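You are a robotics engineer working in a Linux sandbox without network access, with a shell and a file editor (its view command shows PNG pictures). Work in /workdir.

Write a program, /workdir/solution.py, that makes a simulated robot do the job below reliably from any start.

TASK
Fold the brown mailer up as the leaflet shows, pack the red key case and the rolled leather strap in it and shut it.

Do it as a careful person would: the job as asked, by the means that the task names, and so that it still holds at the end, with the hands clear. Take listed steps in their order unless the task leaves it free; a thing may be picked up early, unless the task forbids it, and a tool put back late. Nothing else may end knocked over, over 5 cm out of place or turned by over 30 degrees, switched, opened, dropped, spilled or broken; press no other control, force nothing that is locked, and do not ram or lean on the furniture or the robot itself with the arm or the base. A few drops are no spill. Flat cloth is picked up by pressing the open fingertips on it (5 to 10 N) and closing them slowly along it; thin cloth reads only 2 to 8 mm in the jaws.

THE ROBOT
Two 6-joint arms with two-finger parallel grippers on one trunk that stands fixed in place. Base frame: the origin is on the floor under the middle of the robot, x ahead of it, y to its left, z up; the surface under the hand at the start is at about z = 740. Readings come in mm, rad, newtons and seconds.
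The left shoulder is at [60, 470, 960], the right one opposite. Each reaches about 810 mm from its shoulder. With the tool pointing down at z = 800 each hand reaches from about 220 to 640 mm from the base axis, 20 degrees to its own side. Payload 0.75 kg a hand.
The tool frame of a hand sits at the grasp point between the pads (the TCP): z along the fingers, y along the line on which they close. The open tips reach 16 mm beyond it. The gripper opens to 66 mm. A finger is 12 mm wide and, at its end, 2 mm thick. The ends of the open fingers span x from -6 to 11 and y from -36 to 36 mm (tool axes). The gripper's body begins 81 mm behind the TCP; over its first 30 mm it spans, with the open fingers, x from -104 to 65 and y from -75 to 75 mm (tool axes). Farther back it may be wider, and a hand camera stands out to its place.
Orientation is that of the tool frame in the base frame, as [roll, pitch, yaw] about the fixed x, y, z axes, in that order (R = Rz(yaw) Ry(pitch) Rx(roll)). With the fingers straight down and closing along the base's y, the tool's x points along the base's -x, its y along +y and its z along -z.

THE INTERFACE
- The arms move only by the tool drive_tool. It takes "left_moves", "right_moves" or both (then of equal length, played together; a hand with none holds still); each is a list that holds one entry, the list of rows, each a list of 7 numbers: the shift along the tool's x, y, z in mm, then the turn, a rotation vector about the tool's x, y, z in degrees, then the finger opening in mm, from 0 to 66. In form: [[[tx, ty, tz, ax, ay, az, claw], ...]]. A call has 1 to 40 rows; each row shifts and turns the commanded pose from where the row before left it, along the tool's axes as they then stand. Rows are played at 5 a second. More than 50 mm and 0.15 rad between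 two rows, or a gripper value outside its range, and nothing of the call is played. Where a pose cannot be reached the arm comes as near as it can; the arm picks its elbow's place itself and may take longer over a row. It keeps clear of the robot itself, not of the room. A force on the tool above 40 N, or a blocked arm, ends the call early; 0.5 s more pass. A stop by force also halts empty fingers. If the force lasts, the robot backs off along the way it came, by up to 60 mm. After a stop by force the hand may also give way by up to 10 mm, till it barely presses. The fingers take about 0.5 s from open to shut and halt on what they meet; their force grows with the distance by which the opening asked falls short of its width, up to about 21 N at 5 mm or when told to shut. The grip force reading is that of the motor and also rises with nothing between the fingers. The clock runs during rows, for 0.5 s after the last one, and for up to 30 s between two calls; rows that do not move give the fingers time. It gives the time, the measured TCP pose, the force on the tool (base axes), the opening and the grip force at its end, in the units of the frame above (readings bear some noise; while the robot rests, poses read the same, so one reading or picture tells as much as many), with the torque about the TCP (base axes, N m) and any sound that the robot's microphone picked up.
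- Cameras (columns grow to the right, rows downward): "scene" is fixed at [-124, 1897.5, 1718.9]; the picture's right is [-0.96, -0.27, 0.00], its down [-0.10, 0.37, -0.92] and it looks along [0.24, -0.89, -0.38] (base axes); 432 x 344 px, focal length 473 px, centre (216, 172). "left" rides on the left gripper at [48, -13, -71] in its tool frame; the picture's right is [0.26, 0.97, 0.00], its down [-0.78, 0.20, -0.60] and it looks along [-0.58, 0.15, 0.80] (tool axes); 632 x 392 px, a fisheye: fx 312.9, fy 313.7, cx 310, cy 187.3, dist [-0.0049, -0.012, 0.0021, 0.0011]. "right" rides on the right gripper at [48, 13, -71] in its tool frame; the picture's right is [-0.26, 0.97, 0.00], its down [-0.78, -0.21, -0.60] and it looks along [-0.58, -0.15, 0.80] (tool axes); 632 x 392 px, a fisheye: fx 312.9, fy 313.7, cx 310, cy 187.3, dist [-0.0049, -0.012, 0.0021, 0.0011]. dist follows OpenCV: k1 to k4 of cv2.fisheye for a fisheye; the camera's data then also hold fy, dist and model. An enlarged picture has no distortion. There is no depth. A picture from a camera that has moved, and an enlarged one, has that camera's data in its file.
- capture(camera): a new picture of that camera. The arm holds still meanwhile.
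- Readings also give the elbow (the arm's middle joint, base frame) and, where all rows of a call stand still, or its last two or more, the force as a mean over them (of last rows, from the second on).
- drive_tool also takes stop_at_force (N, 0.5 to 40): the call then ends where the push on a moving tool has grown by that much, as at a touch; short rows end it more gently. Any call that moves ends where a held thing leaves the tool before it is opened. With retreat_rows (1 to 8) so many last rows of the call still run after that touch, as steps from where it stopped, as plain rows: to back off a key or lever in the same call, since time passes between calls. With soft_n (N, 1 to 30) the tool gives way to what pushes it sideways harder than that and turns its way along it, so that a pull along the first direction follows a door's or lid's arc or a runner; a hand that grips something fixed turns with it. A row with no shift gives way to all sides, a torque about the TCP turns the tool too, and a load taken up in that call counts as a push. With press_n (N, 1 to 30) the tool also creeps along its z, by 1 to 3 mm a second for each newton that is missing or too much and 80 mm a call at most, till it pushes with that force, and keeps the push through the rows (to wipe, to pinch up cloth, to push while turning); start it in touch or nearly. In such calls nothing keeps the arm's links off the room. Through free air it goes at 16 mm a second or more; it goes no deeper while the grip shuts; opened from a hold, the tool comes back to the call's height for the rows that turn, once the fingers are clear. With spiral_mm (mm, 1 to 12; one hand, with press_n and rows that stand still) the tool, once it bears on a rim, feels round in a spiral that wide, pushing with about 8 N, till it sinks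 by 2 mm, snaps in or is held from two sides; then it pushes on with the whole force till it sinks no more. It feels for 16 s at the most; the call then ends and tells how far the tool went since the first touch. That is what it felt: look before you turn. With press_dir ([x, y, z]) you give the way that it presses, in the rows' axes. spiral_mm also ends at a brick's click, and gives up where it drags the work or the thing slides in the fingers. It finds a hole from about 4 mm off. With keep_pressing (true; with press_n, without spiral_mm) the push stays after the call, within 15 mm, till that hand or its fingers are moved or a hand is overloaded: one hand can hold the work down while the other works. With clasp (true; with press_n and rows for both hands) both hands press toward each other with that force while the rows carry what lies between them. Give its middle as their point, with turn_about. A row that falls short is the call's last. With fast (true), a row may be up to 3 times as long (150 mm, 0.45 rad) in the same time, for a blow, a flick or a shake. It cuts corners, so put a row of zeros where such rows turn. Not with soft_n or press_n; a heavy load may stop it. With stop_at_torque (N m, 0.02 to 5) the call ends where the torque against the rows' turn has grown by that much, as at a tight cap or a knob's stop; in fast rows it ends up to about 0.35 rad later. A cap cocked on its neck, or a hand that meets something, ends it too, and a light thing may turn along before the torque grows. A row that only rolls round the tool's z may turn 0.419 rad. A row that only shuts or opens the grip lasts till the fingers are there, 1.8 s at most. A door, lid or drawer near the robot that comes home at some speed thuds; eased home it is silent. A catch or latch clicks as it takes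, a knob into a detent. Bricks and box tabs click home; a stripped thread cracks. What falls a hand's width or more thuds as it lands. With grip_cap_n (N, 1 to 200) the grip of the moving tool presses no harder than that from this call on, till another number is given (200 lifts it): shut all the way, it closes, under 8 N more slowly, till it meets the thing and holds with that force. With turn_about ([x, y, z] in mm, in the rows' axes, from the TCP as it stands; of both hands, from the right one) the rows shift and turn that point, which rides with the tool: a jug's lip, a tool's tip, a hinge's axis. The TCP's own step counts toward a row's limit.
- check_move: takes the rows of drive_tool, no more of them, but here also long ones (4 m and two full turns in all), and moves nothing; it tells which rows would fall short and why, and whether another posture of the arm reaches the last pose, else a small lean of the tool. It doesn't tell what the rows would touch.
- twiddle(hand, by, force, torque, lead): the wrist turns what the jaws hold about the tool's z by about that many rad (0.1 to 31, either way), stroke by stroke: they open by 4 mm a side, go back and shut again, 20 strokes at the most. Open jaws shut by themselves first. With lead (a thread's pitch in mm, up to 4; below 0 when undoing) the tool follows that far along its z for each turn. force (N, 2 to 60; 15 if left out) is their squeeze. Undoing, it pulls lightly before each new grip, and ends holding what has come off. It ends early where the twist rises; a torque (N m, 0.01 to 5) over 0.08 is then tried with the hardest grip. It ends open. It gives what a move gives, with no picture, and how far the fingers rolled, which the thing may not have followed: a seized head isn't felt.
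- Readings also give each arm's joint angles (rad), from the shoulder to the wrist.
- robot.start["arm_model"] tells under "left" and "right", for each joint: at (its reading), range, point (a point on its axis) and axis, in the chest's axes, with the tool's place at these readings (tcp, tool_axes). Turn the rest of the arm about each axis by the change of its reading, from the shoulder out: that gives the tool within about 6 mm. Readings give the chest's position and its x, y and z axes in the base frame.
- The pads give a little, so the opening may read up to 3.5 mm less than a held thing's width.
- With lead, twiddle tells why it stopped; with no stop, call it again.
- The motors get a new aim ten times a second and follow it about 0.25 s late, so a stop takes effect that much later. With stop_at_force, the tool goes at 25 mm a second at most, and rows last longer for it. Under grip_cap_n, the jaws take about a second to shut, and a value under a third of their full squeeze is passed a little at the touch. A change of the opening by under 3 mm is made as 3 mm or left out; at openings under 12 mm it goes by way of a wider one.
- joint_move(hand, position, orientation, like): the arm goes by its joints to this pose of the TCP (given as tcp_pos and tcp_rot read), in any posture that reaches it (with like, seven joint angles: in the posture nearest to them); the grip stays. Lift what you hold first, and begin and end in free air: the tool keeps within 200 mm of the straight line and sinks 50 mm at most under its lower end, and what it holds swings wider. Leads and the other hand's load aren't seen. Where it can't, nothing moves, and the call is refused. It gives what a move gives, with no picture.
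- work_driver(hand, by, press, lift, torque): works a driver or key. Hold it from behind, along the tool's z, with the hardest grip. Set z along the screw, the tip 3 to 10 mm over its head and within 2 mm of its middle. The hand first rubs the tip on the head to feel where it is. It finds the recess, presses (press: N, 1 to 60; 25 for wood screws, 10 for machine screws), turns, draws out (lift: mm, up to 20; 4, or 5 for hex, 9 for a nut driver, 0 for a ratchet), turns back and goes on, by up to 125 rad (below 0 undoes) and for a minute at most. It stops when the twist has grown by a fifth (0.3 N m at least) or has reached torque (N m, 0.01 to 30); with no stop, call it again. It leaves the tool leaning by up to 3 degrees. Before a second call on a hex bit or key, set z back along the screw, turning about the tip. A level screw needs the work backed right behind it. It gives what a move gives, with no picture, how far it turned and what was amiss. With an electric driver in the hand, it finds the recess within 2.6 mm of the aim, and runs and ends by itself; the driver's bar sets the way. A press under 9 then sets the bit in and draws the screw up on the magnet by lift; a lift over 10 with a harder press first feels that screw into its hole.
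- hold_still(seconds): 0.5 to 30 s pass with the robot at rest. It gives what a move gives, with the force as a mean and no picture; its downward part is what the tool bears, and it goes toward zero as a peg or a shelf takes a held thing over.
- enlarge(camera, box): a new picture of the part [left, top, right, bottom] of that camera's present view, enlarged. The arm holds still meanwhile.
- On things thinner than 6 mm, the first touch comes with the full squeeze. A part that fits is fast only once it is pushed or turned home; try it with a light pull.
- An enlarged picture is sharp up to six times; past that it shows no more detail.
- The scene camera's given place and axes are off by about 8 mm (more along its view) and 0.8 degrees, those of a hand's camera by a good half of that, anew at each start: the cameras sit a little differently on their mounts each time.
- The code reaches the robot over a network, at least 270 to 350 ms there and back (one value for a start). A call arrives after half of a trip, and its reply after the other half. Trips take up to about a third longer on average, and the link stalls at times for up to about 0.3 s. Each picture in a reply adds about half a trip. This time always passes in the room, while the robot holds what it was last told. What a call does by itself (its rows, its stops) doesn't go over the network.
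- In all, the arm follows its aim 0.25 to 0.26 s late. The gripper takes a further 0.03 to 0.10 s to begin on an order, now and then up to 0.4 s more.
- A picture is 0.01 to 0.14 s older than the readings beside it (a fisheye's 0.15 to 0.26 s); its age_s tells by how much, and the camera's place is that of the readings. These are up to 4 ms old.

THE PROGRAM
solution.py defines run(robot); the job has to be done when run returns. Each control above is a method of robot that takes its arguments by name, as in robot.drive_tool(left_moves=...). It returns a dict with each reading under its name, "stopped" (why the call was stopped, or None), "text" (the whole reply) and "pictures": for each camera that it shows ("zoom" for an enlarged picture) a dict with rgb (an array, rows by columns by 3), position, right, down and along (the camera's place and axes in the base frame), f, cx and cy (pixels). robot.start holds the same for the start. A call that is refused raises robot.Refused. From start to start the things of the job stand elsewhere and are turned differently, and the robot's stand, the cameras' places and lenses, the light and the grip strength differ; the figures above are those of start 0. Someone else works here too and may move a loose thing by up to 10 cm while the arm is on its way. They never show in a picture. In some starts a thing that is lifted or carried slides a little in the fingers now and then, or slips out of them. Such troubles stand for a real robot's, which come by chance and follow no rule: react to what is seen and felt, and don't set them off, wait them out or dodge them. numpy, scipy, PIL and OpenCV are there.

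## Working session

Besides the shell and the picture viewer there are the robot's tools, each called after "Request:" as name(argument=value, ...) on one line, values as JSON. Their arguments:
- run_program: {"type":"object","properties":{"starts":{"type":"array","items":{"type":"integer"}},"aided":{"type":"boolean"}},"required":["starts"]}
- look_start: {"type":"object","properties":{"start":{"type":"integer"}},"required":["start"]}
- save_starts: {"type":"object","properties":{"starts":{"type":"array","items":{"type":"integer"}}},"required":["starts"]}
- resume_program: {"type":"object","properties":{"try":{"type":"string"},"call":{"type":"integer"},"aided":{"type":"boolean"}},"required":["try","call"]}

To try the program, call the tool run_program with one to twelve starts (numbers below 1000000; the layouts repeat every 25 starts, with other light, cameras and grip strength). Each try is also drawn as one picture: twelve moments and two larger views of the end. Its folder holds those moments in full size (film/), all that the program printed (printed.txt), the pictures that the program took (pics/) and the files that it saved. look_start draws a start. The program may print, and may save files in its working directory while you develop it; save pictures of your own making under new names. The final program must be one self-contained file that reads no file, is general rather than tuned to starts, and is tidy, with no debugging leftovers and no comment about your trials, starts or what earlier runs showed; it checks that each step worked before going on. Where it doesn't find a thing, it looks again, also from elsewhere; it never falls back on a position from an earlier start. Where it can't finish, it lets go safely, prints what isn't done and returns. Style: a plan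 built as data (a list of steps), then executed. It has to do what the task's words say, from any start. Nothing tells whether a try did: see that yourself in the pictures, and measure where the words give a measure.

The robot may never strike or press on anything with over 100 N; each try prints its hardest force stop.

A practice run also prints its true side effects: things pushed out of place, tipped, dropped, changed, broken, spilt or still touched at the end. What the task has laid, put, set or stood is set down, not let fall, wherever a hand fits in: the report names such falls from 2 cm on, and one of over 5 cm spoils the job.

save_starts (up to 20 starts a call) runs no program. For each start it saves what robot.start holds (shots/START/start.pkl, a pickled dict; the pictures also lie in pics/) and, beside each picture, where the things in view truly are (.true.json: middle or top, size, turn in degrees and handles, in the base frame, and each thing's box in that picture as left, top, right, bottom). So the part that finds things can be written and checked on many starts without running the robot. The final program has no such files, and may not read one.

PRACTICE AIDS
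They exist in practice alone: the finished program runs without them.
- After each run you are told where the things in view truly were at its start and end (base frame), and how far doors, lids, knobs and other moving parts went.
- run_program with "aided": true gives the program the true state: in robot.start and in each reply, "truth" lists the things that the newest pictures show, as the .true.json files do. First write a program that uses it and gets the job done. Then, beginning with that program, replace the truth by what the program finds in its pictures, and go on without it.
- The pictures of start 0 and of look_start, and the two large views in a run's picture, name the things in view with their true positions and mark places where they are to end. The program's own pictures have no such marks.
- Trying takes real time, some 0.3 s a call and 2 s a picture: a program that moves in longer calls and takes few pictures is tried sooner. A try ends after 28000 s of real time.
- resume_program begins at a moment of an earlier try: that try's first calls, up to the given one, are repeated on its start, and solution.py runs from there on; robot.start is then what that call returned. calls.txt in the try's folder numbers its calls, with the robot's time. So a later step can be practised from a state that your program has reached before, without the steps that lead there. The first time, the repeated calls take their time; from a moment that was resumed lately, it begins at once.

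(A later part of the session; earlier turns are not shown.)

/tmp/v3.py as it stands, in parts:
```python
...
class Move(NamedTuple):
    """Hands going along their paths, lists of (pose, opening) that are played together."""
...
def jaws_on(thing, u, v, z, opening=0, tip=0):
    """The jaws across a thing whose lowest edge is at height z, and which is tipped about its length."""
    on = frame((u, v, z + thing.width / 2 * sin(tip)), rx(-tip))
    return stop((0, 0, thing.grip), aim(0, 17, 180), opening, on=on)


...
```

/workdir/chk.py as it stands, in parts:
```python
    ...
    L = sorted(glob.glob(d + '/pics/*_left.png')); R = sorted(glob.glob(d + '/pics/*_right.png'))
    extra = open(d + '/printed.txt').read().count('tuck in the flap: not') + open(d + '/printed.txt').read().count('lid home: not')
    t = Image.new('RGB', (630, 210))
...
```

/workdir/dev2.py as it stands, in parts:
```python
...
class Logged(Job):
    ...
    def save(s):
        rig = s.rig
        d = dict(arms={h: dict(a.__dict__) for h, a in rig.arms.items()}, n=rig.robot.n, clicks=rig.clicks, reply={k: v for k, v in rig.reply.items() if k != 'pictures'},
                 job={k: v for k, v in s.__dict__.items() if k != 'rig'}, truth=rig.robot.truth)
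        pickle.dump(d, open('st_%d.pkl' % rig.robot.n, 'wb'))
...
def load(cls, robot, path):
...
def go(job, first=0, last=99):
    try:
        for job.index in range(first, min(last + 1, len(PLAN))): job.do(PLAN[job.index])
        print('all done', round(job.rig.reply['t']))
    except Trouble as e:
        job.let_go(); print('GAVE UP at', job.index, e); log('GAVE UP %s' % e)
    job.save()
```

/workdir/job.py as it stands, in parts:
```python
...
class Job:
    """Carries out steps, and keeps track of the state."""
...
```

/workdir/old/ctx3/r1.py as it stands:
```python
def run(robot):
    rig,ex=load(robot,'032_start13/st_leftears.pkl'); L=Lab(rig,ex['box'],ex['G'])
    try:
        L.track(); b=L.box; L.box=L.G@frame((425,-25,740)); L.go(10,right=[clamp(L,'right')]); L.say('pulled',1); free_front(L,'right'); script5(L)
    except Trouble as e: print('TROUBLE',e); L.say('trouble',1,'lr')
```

```bash
cd /workdir && cat core.py
```

```text
"""Folds the mailer up, packs the key case and the leather strap in it, and shuts it.

The hand cameras first find the flat blank, which also serves to learn the errors of the arms' readings. Then the steps
of PLAN are carried out in turn. After each, a model of the folded mailer is fitted to pictures from both hands; a step
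whose result lies outside its ranges is tried again from the state that was seen. Lengths are in mm, angles in degrees.
"""
import contextlib
import functools
import itertools
import re
from typing import Callable, NamedTuple

import cv2
import numpy as np
from scipy.optimize import least_squares
from scipy.spatial.transform import Rotation as Rot

TABLE = 740.0                      # height of the work top
HANDS = ('left', 'right')
SIDE = {'left': 1, 'right': -1}
OTHER = {'left': 'right', 'right': 'left'}
TIP = 16.0                         # the fingertips' reach beyond the TCP


class Trouble(Exception):
    """A step did not work, and could not be put right."""


# ---------------------------------------------------------------- geometry

def cos(deg):
    return np.cos(np.radians(deg))


def sin(deg):
    return np.sin(np.radians(deg))


def rx(deg):
    c, s = cos(deg), sin(deg)
    return np.array([[1, 0, 0], [0, c, -s], [0, s, c]])


def ry(deg):
    c, s = cos(deg), sin(deg)
    return np.array([[c, 0, s], [0, 1, 0], [-s, 0, c]])


def rz(deg):
    c, s = cos(deg), sin(deg)
    return np.array([[c, -s, 0], [s, c, 0], [0, 0, 1]])


def turn(vec):
    """Rotation matrix of a rotation vector in degrees."""
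    return Rot.from_rotvec(vec, degrees=True).as_matrix()


def turn_of(R):
    """Rotation vector in degrees of a rotation matrix."""
    return Rot.from_matrix(R).as_rotvec(degrees=True)


def frame(pos=(0, 0, 0), R=np.eye(3)):
    T = np.eye(4)
    T[:3, :3], T[:3, 3] = R, pos
    return T


def inv(T):
    return frame(-T[:3, :3].T @ T[:3, 3], T[:3, :3].T)


def about(point, R):
    """The motion that turns about a point."""
    return frame(point - R @ point, R)


def carry(T, points):
    """Points moved by a pose."""
    return np.asarray(points, float) @ T[:3, :3].T + T[:3, 3]


def between(A, B, t):
    return frame(A[:3, 3] + t * (B[:3, 3] - A[:3, 3]), A[:3, :3] @ turn(t * turn_of(A[:3, :3].T @ B[:3, :3])))


def strides(A, B, pace):
    """In how many rows a hand goes from one pose to another, at this pace in mm a row."""
    angle = np.linalg.norm(turn_of(A[:3, :3].T @ B[:3, :3]))
    return int(np.ceil(max(1, np.linalg.norm((B - A)[:3, 3]) / pace, angle / min(6.5, pace / 2.5)) - 1e-6))


def portions(n):
    return np.arange(1, n + 1) / n


def heading(T):
    return np.degrees(np.arctan2(T[1, 0], T[0, 0]))


def wrap(deg, period=360):
    return (deg + period / 2) % period - period / 2


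def aim(azimuth, tilt, spin=0):
    """Tool axes: fingers tilted from straight down towards an azimuth; spin 0 has the hand camera underneath."""
    return rz(azimuth) @ ry(-tilt) @ rz(spin) @ np.diag([-1.0, 1.0, -1.0])


# ---------------------------------------------------------------- the arms

class Arm:
    """One arm: its kinematics, the errors of its readings and the pose that it was last told.

    All poses are those of the point between the fingertips, with the tool's axes."""
    FLANGE = np.array([[0.0, 0, 1], [0, 1, 0], [-1, 0, 0]])
    MOTORS = np.eye(6) + np.outer(np.eye(6)[2], np.eye(6)[1])       # the forearm dips with the upper arm's lean

    def __init__(self, hand, start):
        self.hand = hand
        model = start['arm_model'][hand]
        points = np.array(model['point'], float)
        self.shoulder = points[1] + start['chest position']
        self.upper = np.linalg.norm(points[3] - points[1])
        self.fore = np.linalg.norm(points[5] - points[3])
        self.wrist = np.linalg.norm(model['tcp'] - points[5]) + TIP
        self.offsets = np.zeros(6)          # true joint angles less read ones, degrees
        self.shift = np.zeros(3)            # true place of the shoulder less the read one
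        self.mount = np.zeros(6)            # the camera's shift (mm) and turn (degrees) on its mount
        axes = Rot.from_matrix(np.array(model['tool_axes']).T).as_matrix()
        self.told = frame(np.add(model['tcp'], start['chest position']) + TIP * axes[:, 2], axes)
        self.joints = self.solve(self.told, self.posture(start))
        self.drift = np.zeros(6)            # which way each motor last turned, -1 to 1
        self.trim = np.zeros(6)             # what has to be added to the motors' aim to get them there
        self.aimed = self.joints
        self.width = float(start[hand + '_width'])

    @property
    def goal(self):
        """The true pose that the hand was last sent to."""
        return frame(self.shift) @ self.place(self.joints + self.offsets)

    def read(self, reply):
        R = Rot.from_euler('xyz', reply[self.hand + '_tcp_rot']).as_matrix()
        return frame(reply[self.hand + '_tcp_pos'] + TIP * R[:, 2], R)

    def posture(self, reply):
        """The wrist's angles in a reply, as far as needed to tell its posture."""
        j = np.degrees(reply[self.hand + '_joint angles'])
        return np.array([0, 0, 0, -SIDE[self.hand] * j[4], j[5], -SIDE[self.hand] * j[6]])

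    def place(self, q):
        """Pose at joint angles: waist, upper arm's lean, forearm's dip, and the wrist's roll, pitch and roll."""
        waist = rz(q[0])
        fore = waist @ ry(q[2])
        R = fore @ rx(q[3]) @ ry(q[4]) @ rx(q[5]) @ self.FLANGE
        return frame(self.shoulder + self.upper * (waist @ ry(q[1]))[:, 2] + self.fore * fore[:, 0]
                     + self.wrist * R[:, 2], R)

    def stretch(self, T):
        """How far the wrist is from the shoulder at a pose."""
        return np.linalg.norm(T[:3, 3] - self.wrist * T[:3, 2] - self.shoulder)

    def solve(self, T, near):
        """Joint angles at a pose, in the wrist posture nearest to the given angles."""
        w = T[:3, 3] - self.wrist * T[:3, 2] - self.shoulder
        a, b = self.upper, self.fore
        d = min(np.linalg.norm(w), a + b - 1e-3)
        waist = np.degrees(np.arctan2(w[1], w[0]))
        rise = np.degrees(np.arctan2(w[2], np.hypot(w[0], w[1])))
        lean = 90 - rise - np.degrees(np.arccos((a * a + d * d - b * b) / (2 * a * d)))
        dip = np.degrees(np.arccos((b * b + d * d - a * a) / (2 * b * d))) - rise
        M = (rz(waist) @ ry(dip)).T @ T[:3, :3] @ self.FLANGE.T
        roll, pitch, spin = np.degrees([np.arctan2(M[1, 0], -M[2, 0]), np.arccos(np.clip(M[0, 0], -1, 1)),
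                                        np.arctan2(M[0, 1], M[0, 2])])
        both = [np.array([waist, lean, dip, roll, pitch, spin]),
                np.array([waist, lean, dip, roll + 180, -pitch, spin + 180])]
        for q in both:
            q[3:] = near[3:] + wrap(q[3:] - near[3:])
        return min(both, key=lambda q: np.abs(q - near)[3:].sum())

    @staticmethod
    def margin(q):
        """By how many degrees joint angles lie within the arm's ranges, short of a straight elbow."""
        elbow = 90 + q[2] - q[1]
        return min(79 - q[1], elbow - 16, 160 - elbow, 174 - abs(q[3]), q[4] + 102, 123 - q[4], 174 - abs(q[5]))

    def true(self, T):
        """Where the hand truly is when it reads T."""
        return frame(self.shift) @ self.place(self.solve(T, self.joints) + self.offsets)

    def reach(self, T, near):
        """The joint readings at which the hand truly is at T."""
        return self.solve(frame(-self.shift) @ T, near + self.offsets) - self.offsets

    def posture_for(self, poses):
        """The joint readings at the first of these poses from which the arm gets through all of them most easily."""
        dense = [between(A, B, t) for A, B in zip(poses, poses[1:]) for t in portions(strides(A, B, 40))]
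        nears = itertools.product([0], [0], [0], (-120, 0, 120), (-60, 60), (-120, 0, 120))
        firsts = {tuple(q.round()): q for q in (self.reach(poses[0], np.array(near, float)) for near in nears)}
        choices = []
        for first in firsts.values():
            way = [first]
            for T in dense if self.margin(first) > 0 else []:
                way.append(self.reach(T, way[-1]))
            effort = np.abs(first - self.joints)[3:].sum() / 4 + 20 * (first[4] * self.joints[4] < 0)
            choices.append((40 * min(4, *map(self.margin, way)) - effort, first))
        return max(choices, key=lambda c: c[0])[1]

    def swing(self, start, end, t):
        """Joint readings part of the way between two sets: the wrist turns evenly, and the fingertips go straight."""
        q = start + t * (end - start)
        tip = (1 - t) * self.place(start)[:3, 3] + t * self.place(end)[:3, 3]
        for _ in range(6):
            here = self.place(q)[:3, 3]
            rates = np.column_stack([self.place(q + step)[:3, 3] - here for step in np.eye(6)[:3]])
            q[:3] += np.clip(np.linalg.solve(rates, tip - here), -10, 10)
        return q

    def small_step(self, p, q):
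        """Whether one row easily takes the arm from one set of joint readings to another."""
        step = inv(self.place(p)) @ self.place(q)
        shift, rotation = np.linalg.norm([step[:3, 3], turn_of(step[:3, :3])], axis=1)
        return shift < 36 and rotation < 7 and np.abs(q - p).max() < 12

    def approach(self, stop):
        """Three even steps from here to a stop."""
        return [(self.joints + t * (stop[0] - self.joints), stop[1]) for t in (1 / 3, 2 / 3, 1)]

    def command(self, joints):
        """The pose to tell the arm so that it comes to these readings, against its sag and its friction."""
        T = self.place(joints)
        lever = np.linalg.norm((T[:3, 3] - 150 * T[:3, 2] - self.shoulder)[:2])
        forearm = lever - self.upper * np.sin(np.radians(joints[1]))
        outward = T[:2, 2] @ rz(joints[0])[:2, 0]
        sag = np.array([0, 0.0017 * (lever - 430), 0.0021 * (forearm - 250), 0, -0.46 * outward, 0])
        slack = np.array([0.15, 0.16 + 0.0013 * lever, 0.4, 0.14, 0.14, 0.14])
        aimed = joints + self.MOTORS @ (self.trim - sag)
        self.drift = np.clip(self.drift + np.linalg.solve(self.MOTORS, aimed - self.aimed) / 0.1, -1, 1)
        self.aimed, self.joints = aimed, joints
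        return self.place(aimed + self.MOTORS @ (slack * self.drift))

    def row_to(self, joints, width):
        """The row that takes the arm to these readings, or as far as a row may."""
        tcp = frame((0, 0, -TIP))
        step = inv(self.told @ tcp) @ self.command(joints) @ tcp
        shift, rotation = step[:3, 3], turn_of(step[:3, :3])
        row = np.r_[shift, rotation] / max(1, np.linalg.norm(shift) / 49, np.linalg.norm(rotation) / 8.4)
        self.told, self.width = self.told @ tcp @ frame(row[:3], turn(row[3:])) @ inv(tcp), float(width)
        return [*row.tolist(), self.width]


class Rig:
    """The robot, driven by true poses."""

    def __init__(self, robot):
        self.robot = robot
        self.reply = robot.start
        self.clicks = 0
        self.arms = {h: Arm(h, robot.start) for h in HANDS}
        self.accepted = {h: arm.told for h, arm in self.arms.items()}

    def where(self, hand):
        arm = self.arms[hand]
        return arm.true(arm.read(self.reply))

    def call(self, control, hands, **arguments):
        """Uses a control that moves these hands, and counts the clicks that are heard."""
        try:
            self.reply = control(**arguments)
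        except self.robot.Refused as refusal:
            for h in hands:
                self.resync(h, self.accepted[h])
            raise Trouble('the move was refused: %s' % refusal) from None
        self.accepted = {h: arm.told for h, arm in self.arms.items()}
        self.clicks += sum(line.count('click') for line in self.reply['text'].split('\n') if line.startswith('heard'))

    def follow(self, paths, pace=25.0, rest=1):
        """Takes the hands along their paths, lists of (pose, opening) that are played together."""
        stops = {h: [(self.arms[h].joints, self.arms[h].width)] for h in paths}
        last = {h: self.arms[h].goal for h in paths}
        for k in range(max(map(len, paths.values()))):
            legs = {h: (last[h], *path[min(k, len(path) - 1)]) for h, path in paths.items()}
            n = max(strides(A, B, pace) for A, B, _ in legs.values())
            for h, (A, B, width) in legs.items():
                for t in portions(n):
                    stops[h].append((self.arms[h].reach(between(A, B, t), stops[h][-1][0]), width))
                last[h] = B
        self.play({h: s[1:] for h, s in stops.items()}, rest)

    def travel(self, paths):
        """Takes the hands straight to the start of their paths, in a posture that suits the whole of them."""
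        ends = {h: self.arms[h].posture_for([T for T, _ in path]) for h, path in paths.items()}
        for n in (1, 2, 4, 6, 9, 13, 18, 25, 34, 46, 62, 85):
            ways = {h: [self.arms[h].swing(self.arms[h].joints, end, i / n) for i in range(n + 1)]
                    for h, end in ends.items()}
            if all(self.arms[h].small_step(p, q) for h, way in ways.items() for p, q in zip(way, way[1:])):
                break
        stops = {h: [(q, paths[h][0][1]) for q in way[1:]] for h, way in ways.items()}
        for h, way in stops.items():
            bend = np.sign(ends[h][4])
            if bend * self.arms[h].joints[4] < 0:
                self.play({h: [stop for stop in way if bend * stop[0][4] < -12]}, 1)
                stops[h] = [stop for stop in way[:-1] if bend * stop[0][4] > 12] + way[-1:]
                self.go_by_joints(h, stops[h][0][0])
        self.play(stops, 1)

    def go_by_joints(self, hand, joints):
        """Unlike rows, this takes the wrist through its straight position, and tells the arm its pose outright."""
        arm = self.arms[hand]
        arm.told = arm.command(joints)
        wrist = np.radians(joints[3:]) * (-SIDE[hand], 1, -SIDE[hand])
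        self.call(self.robot.joint_move, [hand], hand=hand, position=carry(arm.told, (0, 0, -TIP)).tolist(),
                  orientation=Rot.from_matrix(arm.told[:3, :3]).as_euler('xyz').tolist(),
                  like=[*map(float, self.reply[hand + '_joint angles'][:4]), *wrist.tolist()])
        if self.reply['stopped']:
            self.resync(hand)
            raise Trouble('the arm was stopped: ' + self.reply['stopped'])

    def play(self, stops, rest):
        """Drives the arms through lists of (joint readings, opening); goes on where card has merely left the jaws."""
        for h, way in stops.items():
            for joints, _ in way:
                if Arm.margin(joints) < 0:
                    raise Trouble('the %s hand cannot reach %s' % (h, self.arms[h].place(joints)[:3, 3].round()))
        while any(stops.values()):
            count = 40 - rest
            length = max(map(len, stops.values()))
            stops = {h: way + way[-1:] * (length - len(way)) for h, way in stops.items()}
            rows = {h: [self.arms[h].row_to(*stop) for stop in way[:count]] for h, way in stops.items()}
            lists = {h + '_moves': [r + [[0.0] * 6 + r[-1][6:]] * rest] for h, r in rows.items()}
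            self.call(self.robot.drive_tool, stops, **lists)
            why = self.reply['stopped'] or ('out of reach' if 'out of reach' in self.reply['text'] else None)
            if why:
                row = re.search(r'row (\d+).*left the tool', self.reply['text'])
                emptied = any(way[0][1] == 0 and self.reply[h + '_width'] < 1 for h, way in stops.items())
                self.recover(stops)
                if emptied or not row:
                    raise Trouble('the arm was stopped: ' + why)
                count = min(int(row.group(1)), *map(len, rows.values())) - 1
                stops = {h: self.arms[h].approach(way[count]) + way[count + 1:] for h, way in stops.items()}
            else:
                stops = {h: way[count:] for h, way in stops.items()}

    def learn(self, hands, gain=0.4):
        """Takes note of how far hands that stand in free air are off their goal."""
        for h in hands:
            arm = self.arms[h]
            miss = np.linalg.solve(arm.MOTORS, arm.joints - arm.solve(arm.read(self.reply), arm.joints))
            if abs(arm.joints[4]) < 25:
                miss[3] = miss[5] = 0
            arm.trim = np.clip(arm.trim + gain * miss, -1.5, 1.5)

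    def true_up(self, *hands):
        """Corrects hands that stand in free air until they read their goal."""
        for _ in range(3):
            off = [h for h in hands if np.linalg.norm((self.where(h) - self.arms[h].goal)[:3, 3]) > 1.5]
            self.learn(off, 0.7)
            if off:
                self.follow({h: [(self.arms[h].goal, self.arms[h].width)] for h in off})

    def push_on(self, *hands):
        """Takes hands that bear on the work on sideways, until they read their goal."""
        goals = {h: self.arms[h].goal for h in hands}
        for _ in range(3):
            misses = {h: (goals[h] - self.where(h))[:3, 3] * (1, 1, 0) for h in hands}
            if max(map(np.linalg.norm, misses.values())) > 2.5:
                self.follow({h: [(frame(misses[h]) @ self.arms[h].goal, self.arms[h].width)] for h in hands}, 6)

    def resync(self, hand, told=None):
        """Goes on from where a hand has stopped."""
        arm = self.arms[hand]
        read = arm.read(self.reply)
        arm.told = self.accepted[hand] = read if told is None else told
        arm.aimed = arm.joints = arm.solve(read, arm.posture(self.reply))
        arm.drift = np.zeros(6)

    def recover(self, hands):
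        """A stop leaves the pose that the arms are told unknown; this tells them to stay where they are."""
        for h in hands:
            self.resync(h)
        for h in hands:
            for _ in range(3):
                with contextlib.suppress(Trouble):
                    self.go_by_joints(h, self.arms[h].joints)
                    break

    def picture(self, hand):
        return View(self.robot.capture(camera=hand)['pictures'][hand], self.arms[hand])
```

```bash
cd /workdir && for d in runs/06[9]_* runs/07*; do if [ -f $d/printed.txt ]; then grep -H -E "not done yet|Stopped|left the tool|cannot|not where|jaws read" $d/printed.txt | sed 's#runs/##; s#/printed.txt##' | cut -c1-170; fi; done | tail -70; ls runs | tail -75 | tr '\n' ' '; cat dev2.py r1.py mk.sh
```

```text
069_start26:GAVE UP at 8 cannot roll the left side over its ears
069_start29:GAVE UP at 8 cannot roll the left side over its ears
069_start40:pack the key case: the key case is not where it was
069_start41:pack the key case: the right hand cannot reach [ 330. -416.  787.], joints [  12.   13.   62.   -6.   10. -175.]
069_start41:letting go: the right hand cannot reach [ 323. -418.  758.], joints [  12.   20.   70. -196.   -4.   15.]
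069_start41:letting go: the right hand cannot reach [ 323. -418.  758.], joints [  12.   20.   70. -196.   -4.   15.]
069_start41:letting go: the right hand cannot reach [ 323. -418.  758.], joints [  12.   20.   70. -196.   -4.   15.]
070_start29:GAVE UP at 8 cannot roll the left side over its ears
074_start43:fold in the left ears: the left jaws read 0.0 mm
074_start47:pack the leather strap: the leather strap is not where it was
074_start47:pack the leather strap: the leather strap is not where it was
074_start51:pack the leather strap: the leather strap is not where it was
074_start51:pack the leather strap: the leather strap is not where it was
074_start51:pack the leather strap: cannot see the leather strap on the table
074_start51:pack the leather strap: cannot see the leather strap on the table
074_start51:pack the leather strap: cannot see the leather strap on the table
074_start51:pack the leather strap: the leather strap is not where it was
074_start51:GAVE UP at 13 cannot pack the leather strap
074_start54:pack the leather strap: the leather strap is not where it was
074_start66:fold in the left ears: the left jaws read 0.0 mm
075_start102:tuck in the flap: not done yet
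075_start104:roll the left side over its ears: not done yet
075_start105:roll the left side over its ears: the left jaws read 2.1 mm
075_start105:roll the left side over its ears: not done yet
075_start111:roll the left side over its ears: not done yet
076_start119:lay the blank square: not done yet
076_start119:pack the key case: the key case is not where it was
076_start119:pack the key case: not done yet
077_start124:roll the left side over its ears: the left jaws read 1.7 mm
077_start124:roll the left side over its ears: not done yet
077_start194016:lay the blank square: not done yet
077_start194016:press the right side home: not done yet
077_start194016:roll the right side over its ears: not done yet
077_start194016:roll the right side over its ears: not done yet
077_start194016:roll the right side over its ears: not done yet
077_start194016:roll the right side over its ears: not done yet
077_start194016:Stopped: cannot roll the right side over its ears. Not done: press the right side home; pack the key case; pack the leather strap; crease the flap; crease
077_start405017:lift the left back ear: not done yet
077_start716007:pack the leather strap: cannot see the leather strap on the table
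077_start716007:pack the leather strap: not done yet
077_start927023:press the left side home: not done yet
077_start927023:roll the left side over its ears: not done yet
077_start927023:roll the left side over its ears: not done yet
077_start927023:roll the left side over its ears: not done yet
077_start927023:roll the left side over its ears: not done yet
077_start927023:Stopped: cannot roll the left side over its ears. Not done: press the left side home; roll the right side over its ears; press the right side home; pack t
078_start168012:pack the leather strap: cannot see the leather strap on the table
078_start168012:pack the leather strap: not done yet
078_start194016:lay the blank square: not done yet
078_start380015:lift the left back ear: not done yet
078_start491019:pack the key case: the arm was stopped: stopped in row 10 (right hand): the held thing left the tool; the commanded pose is now the measured one
078_start491019:pack the key case: not done yet
068_start34 069_start25 069_start26 069_start27 069_start28 069_start29 069_start30 069_start31 069_start32 069_start38 069_start40 069_start41 069_start42 070_start29 071_start29 072_start29 073_start29 074_start43 074_start44 074_start45 074_start46 074_start47 074_start48 074_start49 074_start51 074_start54 074_start66 075_start100 075_start101 075_start102 075_start103 075_start104 075_start105 075_start106 075_start107 075_start108 075_start109 075_start110 075_start111 076_start112 076_start113 076_start114 076_start115 076_start116 076_start117 076_start118 076_start119 076_start120 076_start121 076_start122 076_start123 077_start124 077_start194016 077_start2049 077_start3020 077_start4001 077_start405017 077_start50004 077_start61005 077_start716007 077_start72011 077_start83002 077_start927023 078_start1303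 078_start168012 078_start194016 078_start2406 078_start279013 078_start35008 078_start380015 078_start46009 078_start491019 078_start57010 078_start602021 078_start927023 import pickle, time, os, json
np.set_printoptions(precision=1, suppress=True, linewidth=220)
def log(s): open('log.txt', 'a').write(s + '\n')
def PANEL(n):
    n = n.replace('brown mailer ', '').replace('wall top', 'top').replace(' wall', '').replace('lid wing', 'wing').replace('tuck ', '')
    return n
SHORT = lambda n: n.replace('right ', 'R').replace('left ', 'L').replace(' ear', 'E')
class Spy:
    def __init__(s, robot, n=0):
        s._r, s.n, s.start, s.Refused, s.truth = robot, n, robot.start, robot.Refused, robot.start.get('truth')
        s.pics = []
    def __getattr__(s, k):
        f = getattr(s._r, k)
        def g(**a):
            r = f(**a); s.n += 1; s.truth = r.get('truth', s.truth)
            odd = [l for l in r['text'].split('\n') if not l.startswith(('t:', 'left_', 'right_', 'chest', 'left joints', 'right joints', 'taken')) and 'times; it has' not in l and 'stops so far' not in l and l.strip()]
            if odd: log('  TEXT %d %s' % (s.n, odd))
            return r
        return g
def tdict(rig): return {t['name']: t for t in rig.robot.truth or []}
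def true_angles(rig):
    T = tdict(rig); out = {PANEL(k): t['now'] for k, t in T.items() if 'now' in t}
    B = truebox(rig)
    for wall, part in (('back', 'back ear'), ('front', 'front ear'), ('lid', 'lid wing')):
        for k, t in T.items():
            if k.endswith(part) and B is not None and wall not in out and (wall != 'lid' or 'back' in out):
                ax = B[:3, :3].T @ np.array(t['axis']) * (1 if 'left' in k else -1)
                out[wall] = np.degrees(np.arctan2(ax[2] * (-1 if wall == 'front' else 1), ax[0])) % 360
                out[wall] = wrap(out[wall] - (out['back'] if wall == 'lid' else 0))
    return out
def truebox(rig):
    m = tdict(rig).get('brown mailer')
    return frame([*m['centre'][:2], 740], rz(wrap(m['yaw'] + 90))) if m else None
NAMES = {'key case': 'red key case', 'leather strap': 'rolled leather strap'}
def pack(view):
    d = {k: v for k, v in view.lens.items() if k != 'rgb'}
    d['png'] = cv2.imencode('.png', view.lens['rgb'])[1].tobytes(); d['arm'] = dict(view.arm.__dict__)
    return d
def unpack(d):
    arm = Arm.__new__(Arm); arm.__dict__.update(d['arm'])
    p = dict(d); p['rgb'] = cv2.imdecode(np.frombuffer(d['png'], np.uint8), 1)
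    return View(p, arm)
class Logged(Job):
    """logs the truth at every move, saves states and pictures"""
    name = ''; G = np.eye(4)
    def __init__(s, rig): Job.__init__(s, rig); s.last = {}; s.index = 0
    def changed(s, k, x, tol=1.2):
        c = np.abs(x - s.last.get(k, 0)).max() > tol
        if c: s.last[k] = x
        return c
    def tell(s, tag, hands=()):
        rig = s.rig; T = tdict(rig); m = T.get('brown mailer'); box = s.frames.get('mailer', np.eye(4))
        o = '[%d %.0fs] %s ' % (rig.robot.n, rig.reply['t'], tag)
        if m and s.changed('box', np.r_[m['centre'], m['yaw'], m['tilt']], 0.5): o += 'box(%d %d %d)y%dt%d ' % (m['centre'][0], m['centre'][1], m['centre'][2] - 741, m['yaw'] + 90, m['tilt'])
        o += ' '.join('%s=%d' % (SHORT(k), round(a)) for k, a in sorted(true_angles(rig).items()) if s.changed(k, a))
        o += ''.join(' %s(%d %d %d)y%dt%d' % (k[-5:].strip(), *(np.array(T[k]['centre']) - (0, 0, 740)), T[k]['yaw'], T[k]['tilt']) for k in NAMES.values() if k in T and s.changed(k, np.r_[T[k]['centre'], T[k]['yaw'], T[k]['tilt']]))
        A = true_angles(rig)
        for h in hands:
            if A.get(h + ' inner', 0) > 90 and rig.reply[h + '_width'] < 40 and s.index < 12 and ('left' if s.index < 10 else 'right') == h: o += ' {%.1f %.1f %.1f}' % (A.get(h + ' outer', 0), A.get(h + ' top', 0), A[h + ' inner'] + A.get(h + ' top', 0))
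        I = lambda v: ' '.join('%d' % round(x) for x in v)
        for h in hands:
            W = rig.where(h); g = rig.arms[h].goal; B = inv(box)
            if getattr(s, 'fine', 0): o += ' r(%s)' % I(B[:3, :3] @ turn_of(W[:3, :3] @ g[:3, :3].T))
            o += ' |%s e(%s) F(%s) w%s' % (h[0], I(B[:3, :3] @ (W - g)[:3, 3]), I(B[:3, :3] @ rig.reply[h + '_ft_force']), rig.reply[h + '_width'])
        log(o)
    def done(s, k, move):
        s.tell('%s %d%s' % (s.name, k, move.kind[0]), list(move.paths))
    def keep(s, tag, views):
        pickle.dump(dict(tag=tag, index=s.index, views=[pack(v) for v in views], truth=s.rig.robot.truth, G=s.G, frames=dict(s.frames), measures=dict(s.state)),
                    open('ds_%03d.pkl' % s.rig.robot.n, 'wb'))
    def save(s):
        rig = s.rig
        d = dict(arms={h: dict(a.__dict__) for h, a in rig.arms.items()}, n=rig.robot.n, clicks=rig.clicks, reply={k: v for k, v in rig.reply.items() if k != 'pictures'},
                 job={k: v for k, v in s.__dict__.items() if k != 'rig'}, truth=rig.robot.truth)
        pickle.dump(d, open('st_%d.pkl' % rig.robot.n, 'wb'))
    def do(s, step):
        old = s.name; s.name = ('q%d' if 'square' in step.name or 'near' in step.name else 's%d') % s.index; s.save(); log('== %d %s (call %d)' % (s.index, step.name, s.rig.robot.n))
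        Job.do(s, step); s.name = old
    def let_go(s):
        log('  LET GO'); print('  let go at', s.name, s.rig.robot.n); Job.let_go(s); s.tell('let go')
def load(cls, robot, path):
    d = pickle.load(open('/workdir/runs/' + path, 'rb'))
    rig = Rig.__new__(Rig); rig.robot = Spy(robot, d['n']); rig.reply = d['reply']; rig.arms = {}; rig.clicks = 0; rig.robot.truth = d['truth']
    for h in HANDS:
        rig.arms[h] = Arm.__new__(Arm); rig.arms[h].__dict__.update(d['arms'][h])
    rig.accepted = {h: a.told for h, a in rig.arms.items()}
    job = cls(rig); job.__dict__.update(d['job'])
    if 'measures' in d['job']: job.state = {**Job(rig).state, **job.measures, 'key case': 0, 'leather strap': 0}; job.frames['table'] = frame((0, 0, TABLE))
    return job
class Aided(Logged):
    def seen(s, views, state, thing=None):
        s.keep(thing.name if thing else 'look', views)
        if thing:
            t = tdict(s.rig).get(NAMES[thing.name])
            log('  SEEK %s %s true %s' % (thing.name, state and {k: round(v) for k, v in state.items()}, t and (carry(s.G, t['centre']), t['yaw']))); return
        s.tell('look'); B = truebox(s.rig); A = true_angles(s.rig)
        o = '  SEE cover %.3f ' % fit_mailer.cover
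        if state:
            o += '(%.0f %.0f %.1f) ' % tuple(state[k] for k in PLACE)
            if B is not None: B = s.G @ B; o += 'e(%.1f %.1f %.1f) ' % (state['x'] - B[0, 3], state['y'] - B[1, 3], state['yaw'] - heading(B))
            o += ' '.join('%s %d/%s' % (SHORT(k), round(state[k]), round(A[k]) if k in A else '?') for k in CREASES if (abs(state[k] - A[k]) > 6 if k in A else False) or abs(state[k] - s.state[k]) > 3)
        log(o)
    def look(s, step):
        Job.look(s, step); s.save()
        bad = {k: round(s.state[k]) for k, (a, b) in step.gives.items() if not a <= s.state[k] <= b}
        if bad: print('  after', s.name, bad); log('  BAD %s' % bad)
    def begin(s):
        Job.begin(s); box = s.frames['mailer']
        s.keep('survey', [v for v, _ in survey.info[1]])
        B = truebox(s.rig)
        if B is not None: s.G = frame(box[:3, 3] - B[:3, 3]); log('gauge %s yaw %.1f' % (s.G[:3, 3], heading(box) - heading(B)))
        log('survey %s %.1f misfit %.2f n %d' % (box[:3, 3], heading(box), survey.info[0], len(survey.info[1]))); s.tell('survey')
def go(job, first=0, last=99):
    try:
        for job.index in range(first, min(last + 1, len(PLAN))): job.do(PLAN[job.index])
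        print('all done', round(job.rig.reply['t']))
    except Trouble as e:
        job.let_go(); print('GAVE UP at', job.index, e); log('GAVE UP %s' % e)
    job.save()
def run(robot):
    job = Aided(Rig(Spy(robot))); job.begin(); go(job)
#!/bin/bash
cd /workdir; cat core.py model.py vis.py see.py moves.py job.py dev2.py "$@" > solution.py; python3 -c "import solution"
```

```bash
cd /workdir && cat rp.py; cat mg.py; ls runs/078_start168012/pics | grep png | tr '\n' ' '; echo; ls runs/077_start716007/pics | grep png | tr '\n' ' '
```

```text
"""replays the pictures of an unaided try through the program's vision; usage: rp.py source.py run_dir..."""
import sys, pickle, glob, json, os
from PIL import Image
exec(open(sys.argv[1]).read())
np.set_printoptions(precision=1, suppress=True, linewidth=220)
class Out(Exception): pass
class Fake:
    def __init__(s, d):
        s.start = pickle.load(open('/workdir/shots/%d/start.pkl' % (int(d.split('start')[1]) % 25), 'rb'))
        s.files = [f for f in sorted(glob.glob('runs/%s/pics/*.png' % d)) if not os.path.basename(f).startswith('000') and 'scene' not in f]
    def capture(s, camera):
        if not s.files or camera not in s.files[0]: raise Out(str(s.files[:1]))
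        s.last = f = s.files.pop(0); p = json.load(open(f[:-4] + '.json')); p['rgb'] = np.array(Image.open(f).convert('RGB'))
        return {'pictures': {camera: p}}
class Dry(Rig):
    def play(s, stops, rest):
        for h, way in stops.items():
            for q, w in way: s.arms[h].joints = q; s.arms[h].width = w
    def true_up(s, *h): pass
    def push_on(s, *h): pass
    def learn(s, *h): pass
    def go_by_joints(s, h, q): s.arms[h].joints = q
    def picture(s, hand):
        v = Rig.picture(s, hand); v.file = s.robot.last; s.views = getattr(s, 'views', [])[-1:] + [v]; return v
def pack(view):
    return dict(file=view.file, arm=dict(view.arm.__dict__))
class Replay(Job):
    def perform(s, moves): Job.perform(s, [m._replace(holds=()) if isinstance(m, Move) else m for m in moves])
    def let_go(s): pass
    def look(s, step):
        before = dict(s.state); s.rig.clicks = 2
        Job.look(s, step)
        s.rec.append(dict(step=step.name, before=before, state=dict(s.state), views=[pack(v) for v in s.rig.views], ok=s.meets(step)))
for d in sys.argv[2:]:
    job = Replay(Dry(Fake(d))); job.rec = []
    import io, contextlib
    with contextlib.redirect_stdout(io.StringIO()) as out:
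        try:
            job.begin()
            for step in PLAN: job.do(step)
        except (Out, Trouble) as e: print('ENDED', e)
    pickle.dump(job.rec, open('runs/%s/replay.pkl' % d, 'wb'))
    o = d[3:] + ' '
    for r in job.rec:
        if ' side ' in r['step']:
            h = 'left' if 'left' in r['step'] else 'right'
            o += '%s%s(%d %d %d)%s ' % (r['step'][0], h[0], *[round(r['state'][h + ' ' + p]) for p in ROLL], '' if r['ok'] else '!')
    print(o, 'END' if 'ENDED' in out.getvalue() else '', flush=True)
import glob, pickle, collections, sys
exec(open('/workdir/solution.py').read())
steps = {s.name: s for s in PLAN + [NEAR]}
V = collections.defaultdict(list)
for f in glob.glob('runs/%s*/replay.pkl' % sys.argv[1]):
    for r in pickle.load(open(f, 'rb')):
        if r['step'] not in steps: continue
        if not r['ok']: print('  bad', f[5:-11], r['step'], {k: round(r['state'][k]) for k in steps[r['step']].gives}); break
        for k, g in steps[r['step']].gives.items():
            if g != ANY and g[0] != g[1] and 'clicks' not in k: V[(re.sub('left |right |back |front ', '', r['step']) if 'wall' not in r['step'] else r['step'], re.sub('left |right ', '', k), g)].append(r['state'][k])
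for (s, k, g), v in V.items(): print('%-24s %-10s %-10s n%-3d %s' % (s[:24], k, g, len(v), np.percentile(v, [0, 5, 50, 95, 100]).round().astype(int)))
000_left.png 000_right.png 000_scene.png 003_right.png 006_right.png 008_right.png 011_right.png 013_right.png 016_right.png 018_right.png 021_right.png 025_left.png 028_left.png 030_left.png 033_left.png 035_left.png 038_left.png 040_left.png 043_left.png 059_left.png 060_right.png 079_left.png 080_right.png 096_left.png 097_right.png 122_left.png 123_right.png 137_left.png 138_right.png 152_left.png 153_right.png 170_left.png 171_right.png 207_left.png 208_right.png 246_left.png 247_right.png 257_left.png 258_right.png 298_left.png 299_right.png 307_left.png 308_right.png 348_left.png 349_right.png 360_left.png 361_right.png 363_right.png 365_right.png 369_right.png 386_left.png 387_right.png 389_left.png 391_left.png 394_left.png 397_left.png 398_right.png 400_left.png 402_left.png 404_left.png 418_left.png 419_right.png 446_left.png 447_right.png 471_left.png 472_right.png 480_left.png 481_right.png 500_left.png 501_right.png 509_left.png 510_right.png 
000_left.png 000_right.png 000_scene.png 003_right.png 006_right.png 008_right.png 011_right.png 013_right.png 016_right.png 018_right.png 021_right.png 025_left.png 028_left.png 030_left.png 033_left.png 035_left.png 038_left.png 040_left.png 043_left.png 058_left.png 060_right.png 077_left.png 078_right.png 093_left.png 094_right.png 120_left.png 121_right.png 137_left.png 138_right.png 151_left.png 152_right.png 172_left.png 173_right.png 209_left.png 210_right.png 244_left.png 245_right.png 258_left.png 259_right.png 300_left.png 301_right.png 311_left.png 312_right.png 351_left.png 352_right.png 361_left.png 362_right.png 364_right.png 366_right.png 369_right.png 382_left.png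 383_right.png 385_left.png 388_left.png 391_left.png 394_left.png 395_right.png 397_left.png 399_left.png 401_left.png 418_left.png 419_right.png 446_left.png 447_right.png 472_left.png 473_right.png 484_left.png 485_right.png 504_left.png 505_right.png 514_left.png 515_right.png 
```

```bash
cd /workdir && python3 -c "
from PIL import Image, ImageDraw
L=[('078_start168012',['389_left','391_left','394_left','400_left','402_left','404_left']),('077_start716007',['385_left','388_left','391_left','397_left','399_left','401_left'])]
W,H=420,260
m=Image.new('RGB',(W*3,H*4)); i=0
for d,n in L:
  for k in n:
    im=Image.open('runs/'+d+'/pics/'+k+'.png').convert('RGB').resize((W,H))
    ImageDraw.Draw(im).text((4,4),d[9:]+' '+k,fill=(255,255,0))
    m.paste(im,((i%3)*W,(i//3)*H)); i+=1
m.save('/tmp/strap.png')
"
```

```text
(no output)
```

View /tmp/strap.png

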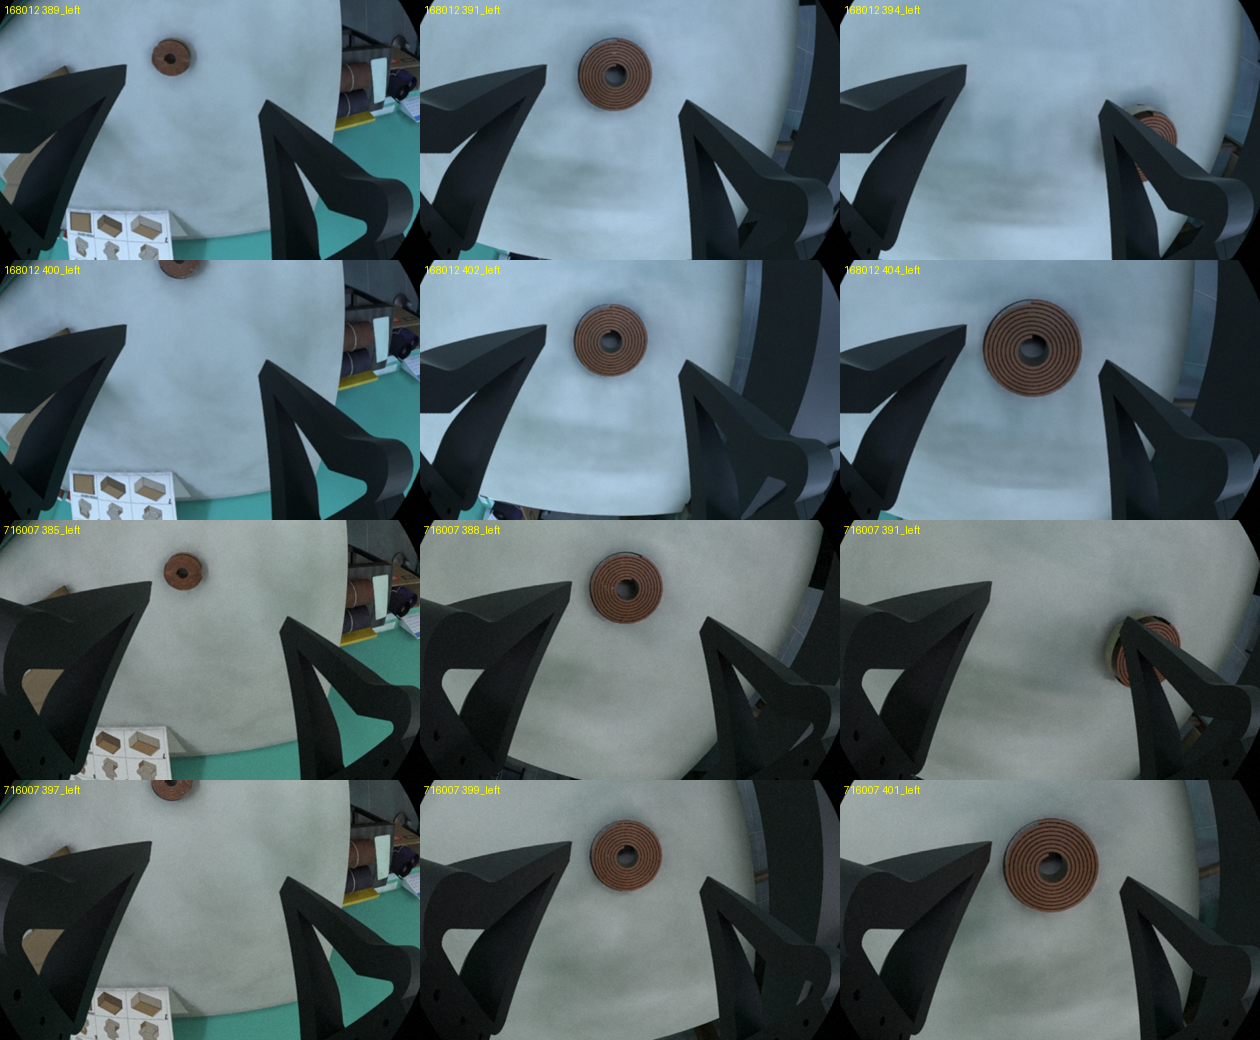

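```bash
cd /workdir; grep -E "^==" runs/074_start44/log.txt | tail -12; ls runs/074_start44/st_* | tr '\n' ' '; echo; grep -A32 "== 12 pack" runs/074_start44/log.txt | cut -c1-190; cat r3.py; cat final.sh
```

```text
== 8 roll the left side over its ears (call 213)
== 8 bring the mailer near (call 213)
== 9 press the left side home (call 262)
== 10 roll the right side over its ears (call 270)
== 11 press the right side home (call 306)
== 12 pack the key case (call 317)
== 13 pack the leather strap (call 338)
== 14 crease the flap (call 362)
== 15 crease the wings (call 388)
== 16 fold in the wings (call 411)
== 17 tuck in the flap (call 423)
== 18 press the lid home (call 459)
runs/074_start44/st_108.pkl runs/074_start44/st_121.pkl runs/074_start44/st_133.pkl runs/074_start44/st_150.pkl runs/074_start44/st_181.pkl runs/074_start44/st_213.pkl runs/074_start44/st_225.pkl runs/074_start44/st_262.pkl runs/074_start44/st_270.pkl runs/074_start44/st_306.pkl runs/074_start44/st_317.pkl runs/074_start44/st_338.pkl runs/074_start44/st_35.pkl runs/074_start44/st_362.pkl runs/074_start44/st_388.pkl runs/074_start44/st_411.pkl runs/074_start44/st_423.pkl runs/074_start44/st_442.pkl runs/074_start44/st_459.pkl runs/074_start44/st_468.pkl runs/074_start44/st_47.pkl runs/074_start44/st_60.pkl runs/074_start44/st_71.pkl runs/074_start44/st_86.pkl 
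== 12 pack the key case (call 317)
[318 749s] s12 0t  |r e(-1 0 1) F(-6 -3 -3) w65.8
  SEEK key case {'x': 395, 'y': -355, 'yaw': 13} true (array([ 392.5, -355. ,  748. ]), 15.0)
[320 752s] s12 1t  |r e(0 0 0) F(-7 -3 2) w65.8
  SEEK key case {'x': 395, 'y': -354, 'yaw': 16} true (array([ 392.5, -355. ,  748. ]), 15.0)
[322 755s] s12 3e  |r e(-1 0 0) F(1 0 4) w65.8
  SEEK key case {'x': 395, 'y': -355, 'yaw': 16} true (array([ 392.5, -355. ,  748. ]), 15.0)
[324 758s] s12 5p  |r e(-1 1 0) F(1 0 3) w65.8
[325 760s] s12 6p  |r e(-1 0 0) F(5 3 6) w45.1
[326 762s] s12 7p  case(390 -358 48)y15t0 |r e(-1 0 0) F(1 0 -8) w45.1
[327 768s] s12 8t  case(355 -188 98)y179t0 |r e(-1 -2 -1) F(5 6 -5) w45.1
[329 772s] s12 9e  case(384 -53 90)y179t12 |r e(-1 0 0) F(-6 -12 1) w45.1
[332 777s] s12 10e  case(385 -53 26)y180t12 |r e(0 -1 -1) F(2 2 -4) w45.1
[333 778s] s12 11p  case(386 -51 17)y180t12 |r e(1 1 1) F(-1 0 2) w45.1
[334 780s] s12 12p  case(386 -53 11)y179t0 |r e(1 1 -1) F(-4 -7 2) w52.2
[335 784s] s12 13p  |r e(2 1 1) F(6 10 -2) w52.2
[336 789s] s12 0t  |l e(3 0 3) F(0 -1 -1) w65.9 |r e(1 1 3) F(6 5 2) w65.9
[338 789s] look 
  SEE cover 0.979 (382 -13 0.2) e(-0.7 1.4 0.2) Ltop 80/92 Linner 95/87 Rinner 92/86
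== 13 pack the leather strap (call 338)
[339 794s] s13 0t  |l e(2 1 2) F(-7 2 -4) w65.9
  SEEK leather strap {'x': 369, 'y': 288, 'yaw': 20} true (array([372.5, 287. , 751. ]), -90.0)
[341 801s] s13 1t  |l e(2 2 1) F(1 0 3) w65.9
  SEEK leather strap {'x': 370, 'y': 288, 'yaw': 70} true (array([372.5, 287. , 751. ]), -90.0)
[344 805s] s13 3e  |l e(1 1 0) F(2 0 4) w65.9
  SEEK leather strap {'x': 369, 'y': 288, 'yaw': 20} true (array([372.5, 287. , 751. ]), -90.0)
[346 808s] s13 5p  |l e(0 0 -1) F(3 -1 4) w65.9
[347 810s] s13 6p  |l e(0 0 -1) F(-2 0 5) w53.4
[348 812s] s13 7p  strap(369 284 51)y-90t0 |l e(0 1 -1) F(-1 0 -8) w53.4
[350 824s] s13 8t  strap(356 152 101)y-20t1 |l e(-1 0 -1) F(-2 5 0) w53.4
[352 828s] s13 9e  strap(384 12 95)y-19t12 |l e(1 1 -1) F(-8 15 -1) w53.4
[356 834s] s13 10e  strap(383 10 34)y-19t11 |l e(0 -1 1) F(3 -6 -4) w53.4
[357 836s] s13 11p  strap(383 11 21)y-19t12 |l e(0 0 1) F(0 2 2) w53.4
def run(robot):
    import glob
    for path, first, last in STATES:
        d = pickle.load(open('/workdir/runs/' + path, 'rb'))
        if np.allclose(d['reply']['right_tcp_pos'], robot.start['right_tcp_pos'], atol=0.5) and np.allclose(d['reply']['left_tcp_pos'], robot.start['left_tcp_pos'], atol=0.5) and abs(d['reply']['t'] - robot.start['t']) < 3:
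            job = load(Aided, robot, path); job.fine = 0; print(path); job.frames['mailer'] = frame(ERR) @ job.frames['mailer']; go(job, first, last); return
    print('no state', robot.start['t'], robot.start['right_tcp_pos'])
#!/bin/bash
# builds the final, self-contained program
cd /workdir
python3 - <<'PY'
import re
parts = [open(f).read().strip('\n') for f in 'core.py model.py vis.py see.py moves.py job.py main.py'.split()]
text = '\n\n\n'.join(parts) + '\n'
text = ''.join(l for l in text.splitlines(True) if not l.rstrip().endswith('#dev'))
open('solution.py', 'w').write(text)
PY
python3 -c "import solution; print(len(solution.PLAN), 'steps')"; wc -l solution.py; grep -n "open(\|pickle\|truth\|#dev" solution.py
true
```

```bash
cd /workdir && cat > r4.py <<'EOF'
def run(robot):
    global put_in
    job = load(Aided, robot, '074_start44/st_317.pkl'); job.fine = 0
    job.state = {**Job(job.rig).state, **job.state}
    true_put = put_in; todo = dict(DROPS)
    def dropping(thing):
        if thing.name not in todo: return true_put(thing)
        u, v, z, tip = todo.pop(thing.name); hand = thing.hand
        return [Move({hand: [jaws_on(thing, -25, -170, 90)]}, kind='travel'),
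                Move({hand: [jaws_on(thing, u, v, z, 0, tip)]}, 18),
                Move({hand: [jaws_on(thing, u, v, z, 66, tip)] * 5}, holds=thing.holds)]
    put_in = dropping
    go(job, 12, LAST)
EOF
cat > sc.py <<'EOF'
DROPS = {'key case': (-20, -122, 90, 0), 'leather strap': (-15, -68, 90, 7)}; LAST = 13
EOF
./mk.sh sc.py r4.py
```

```text
(no output)
```

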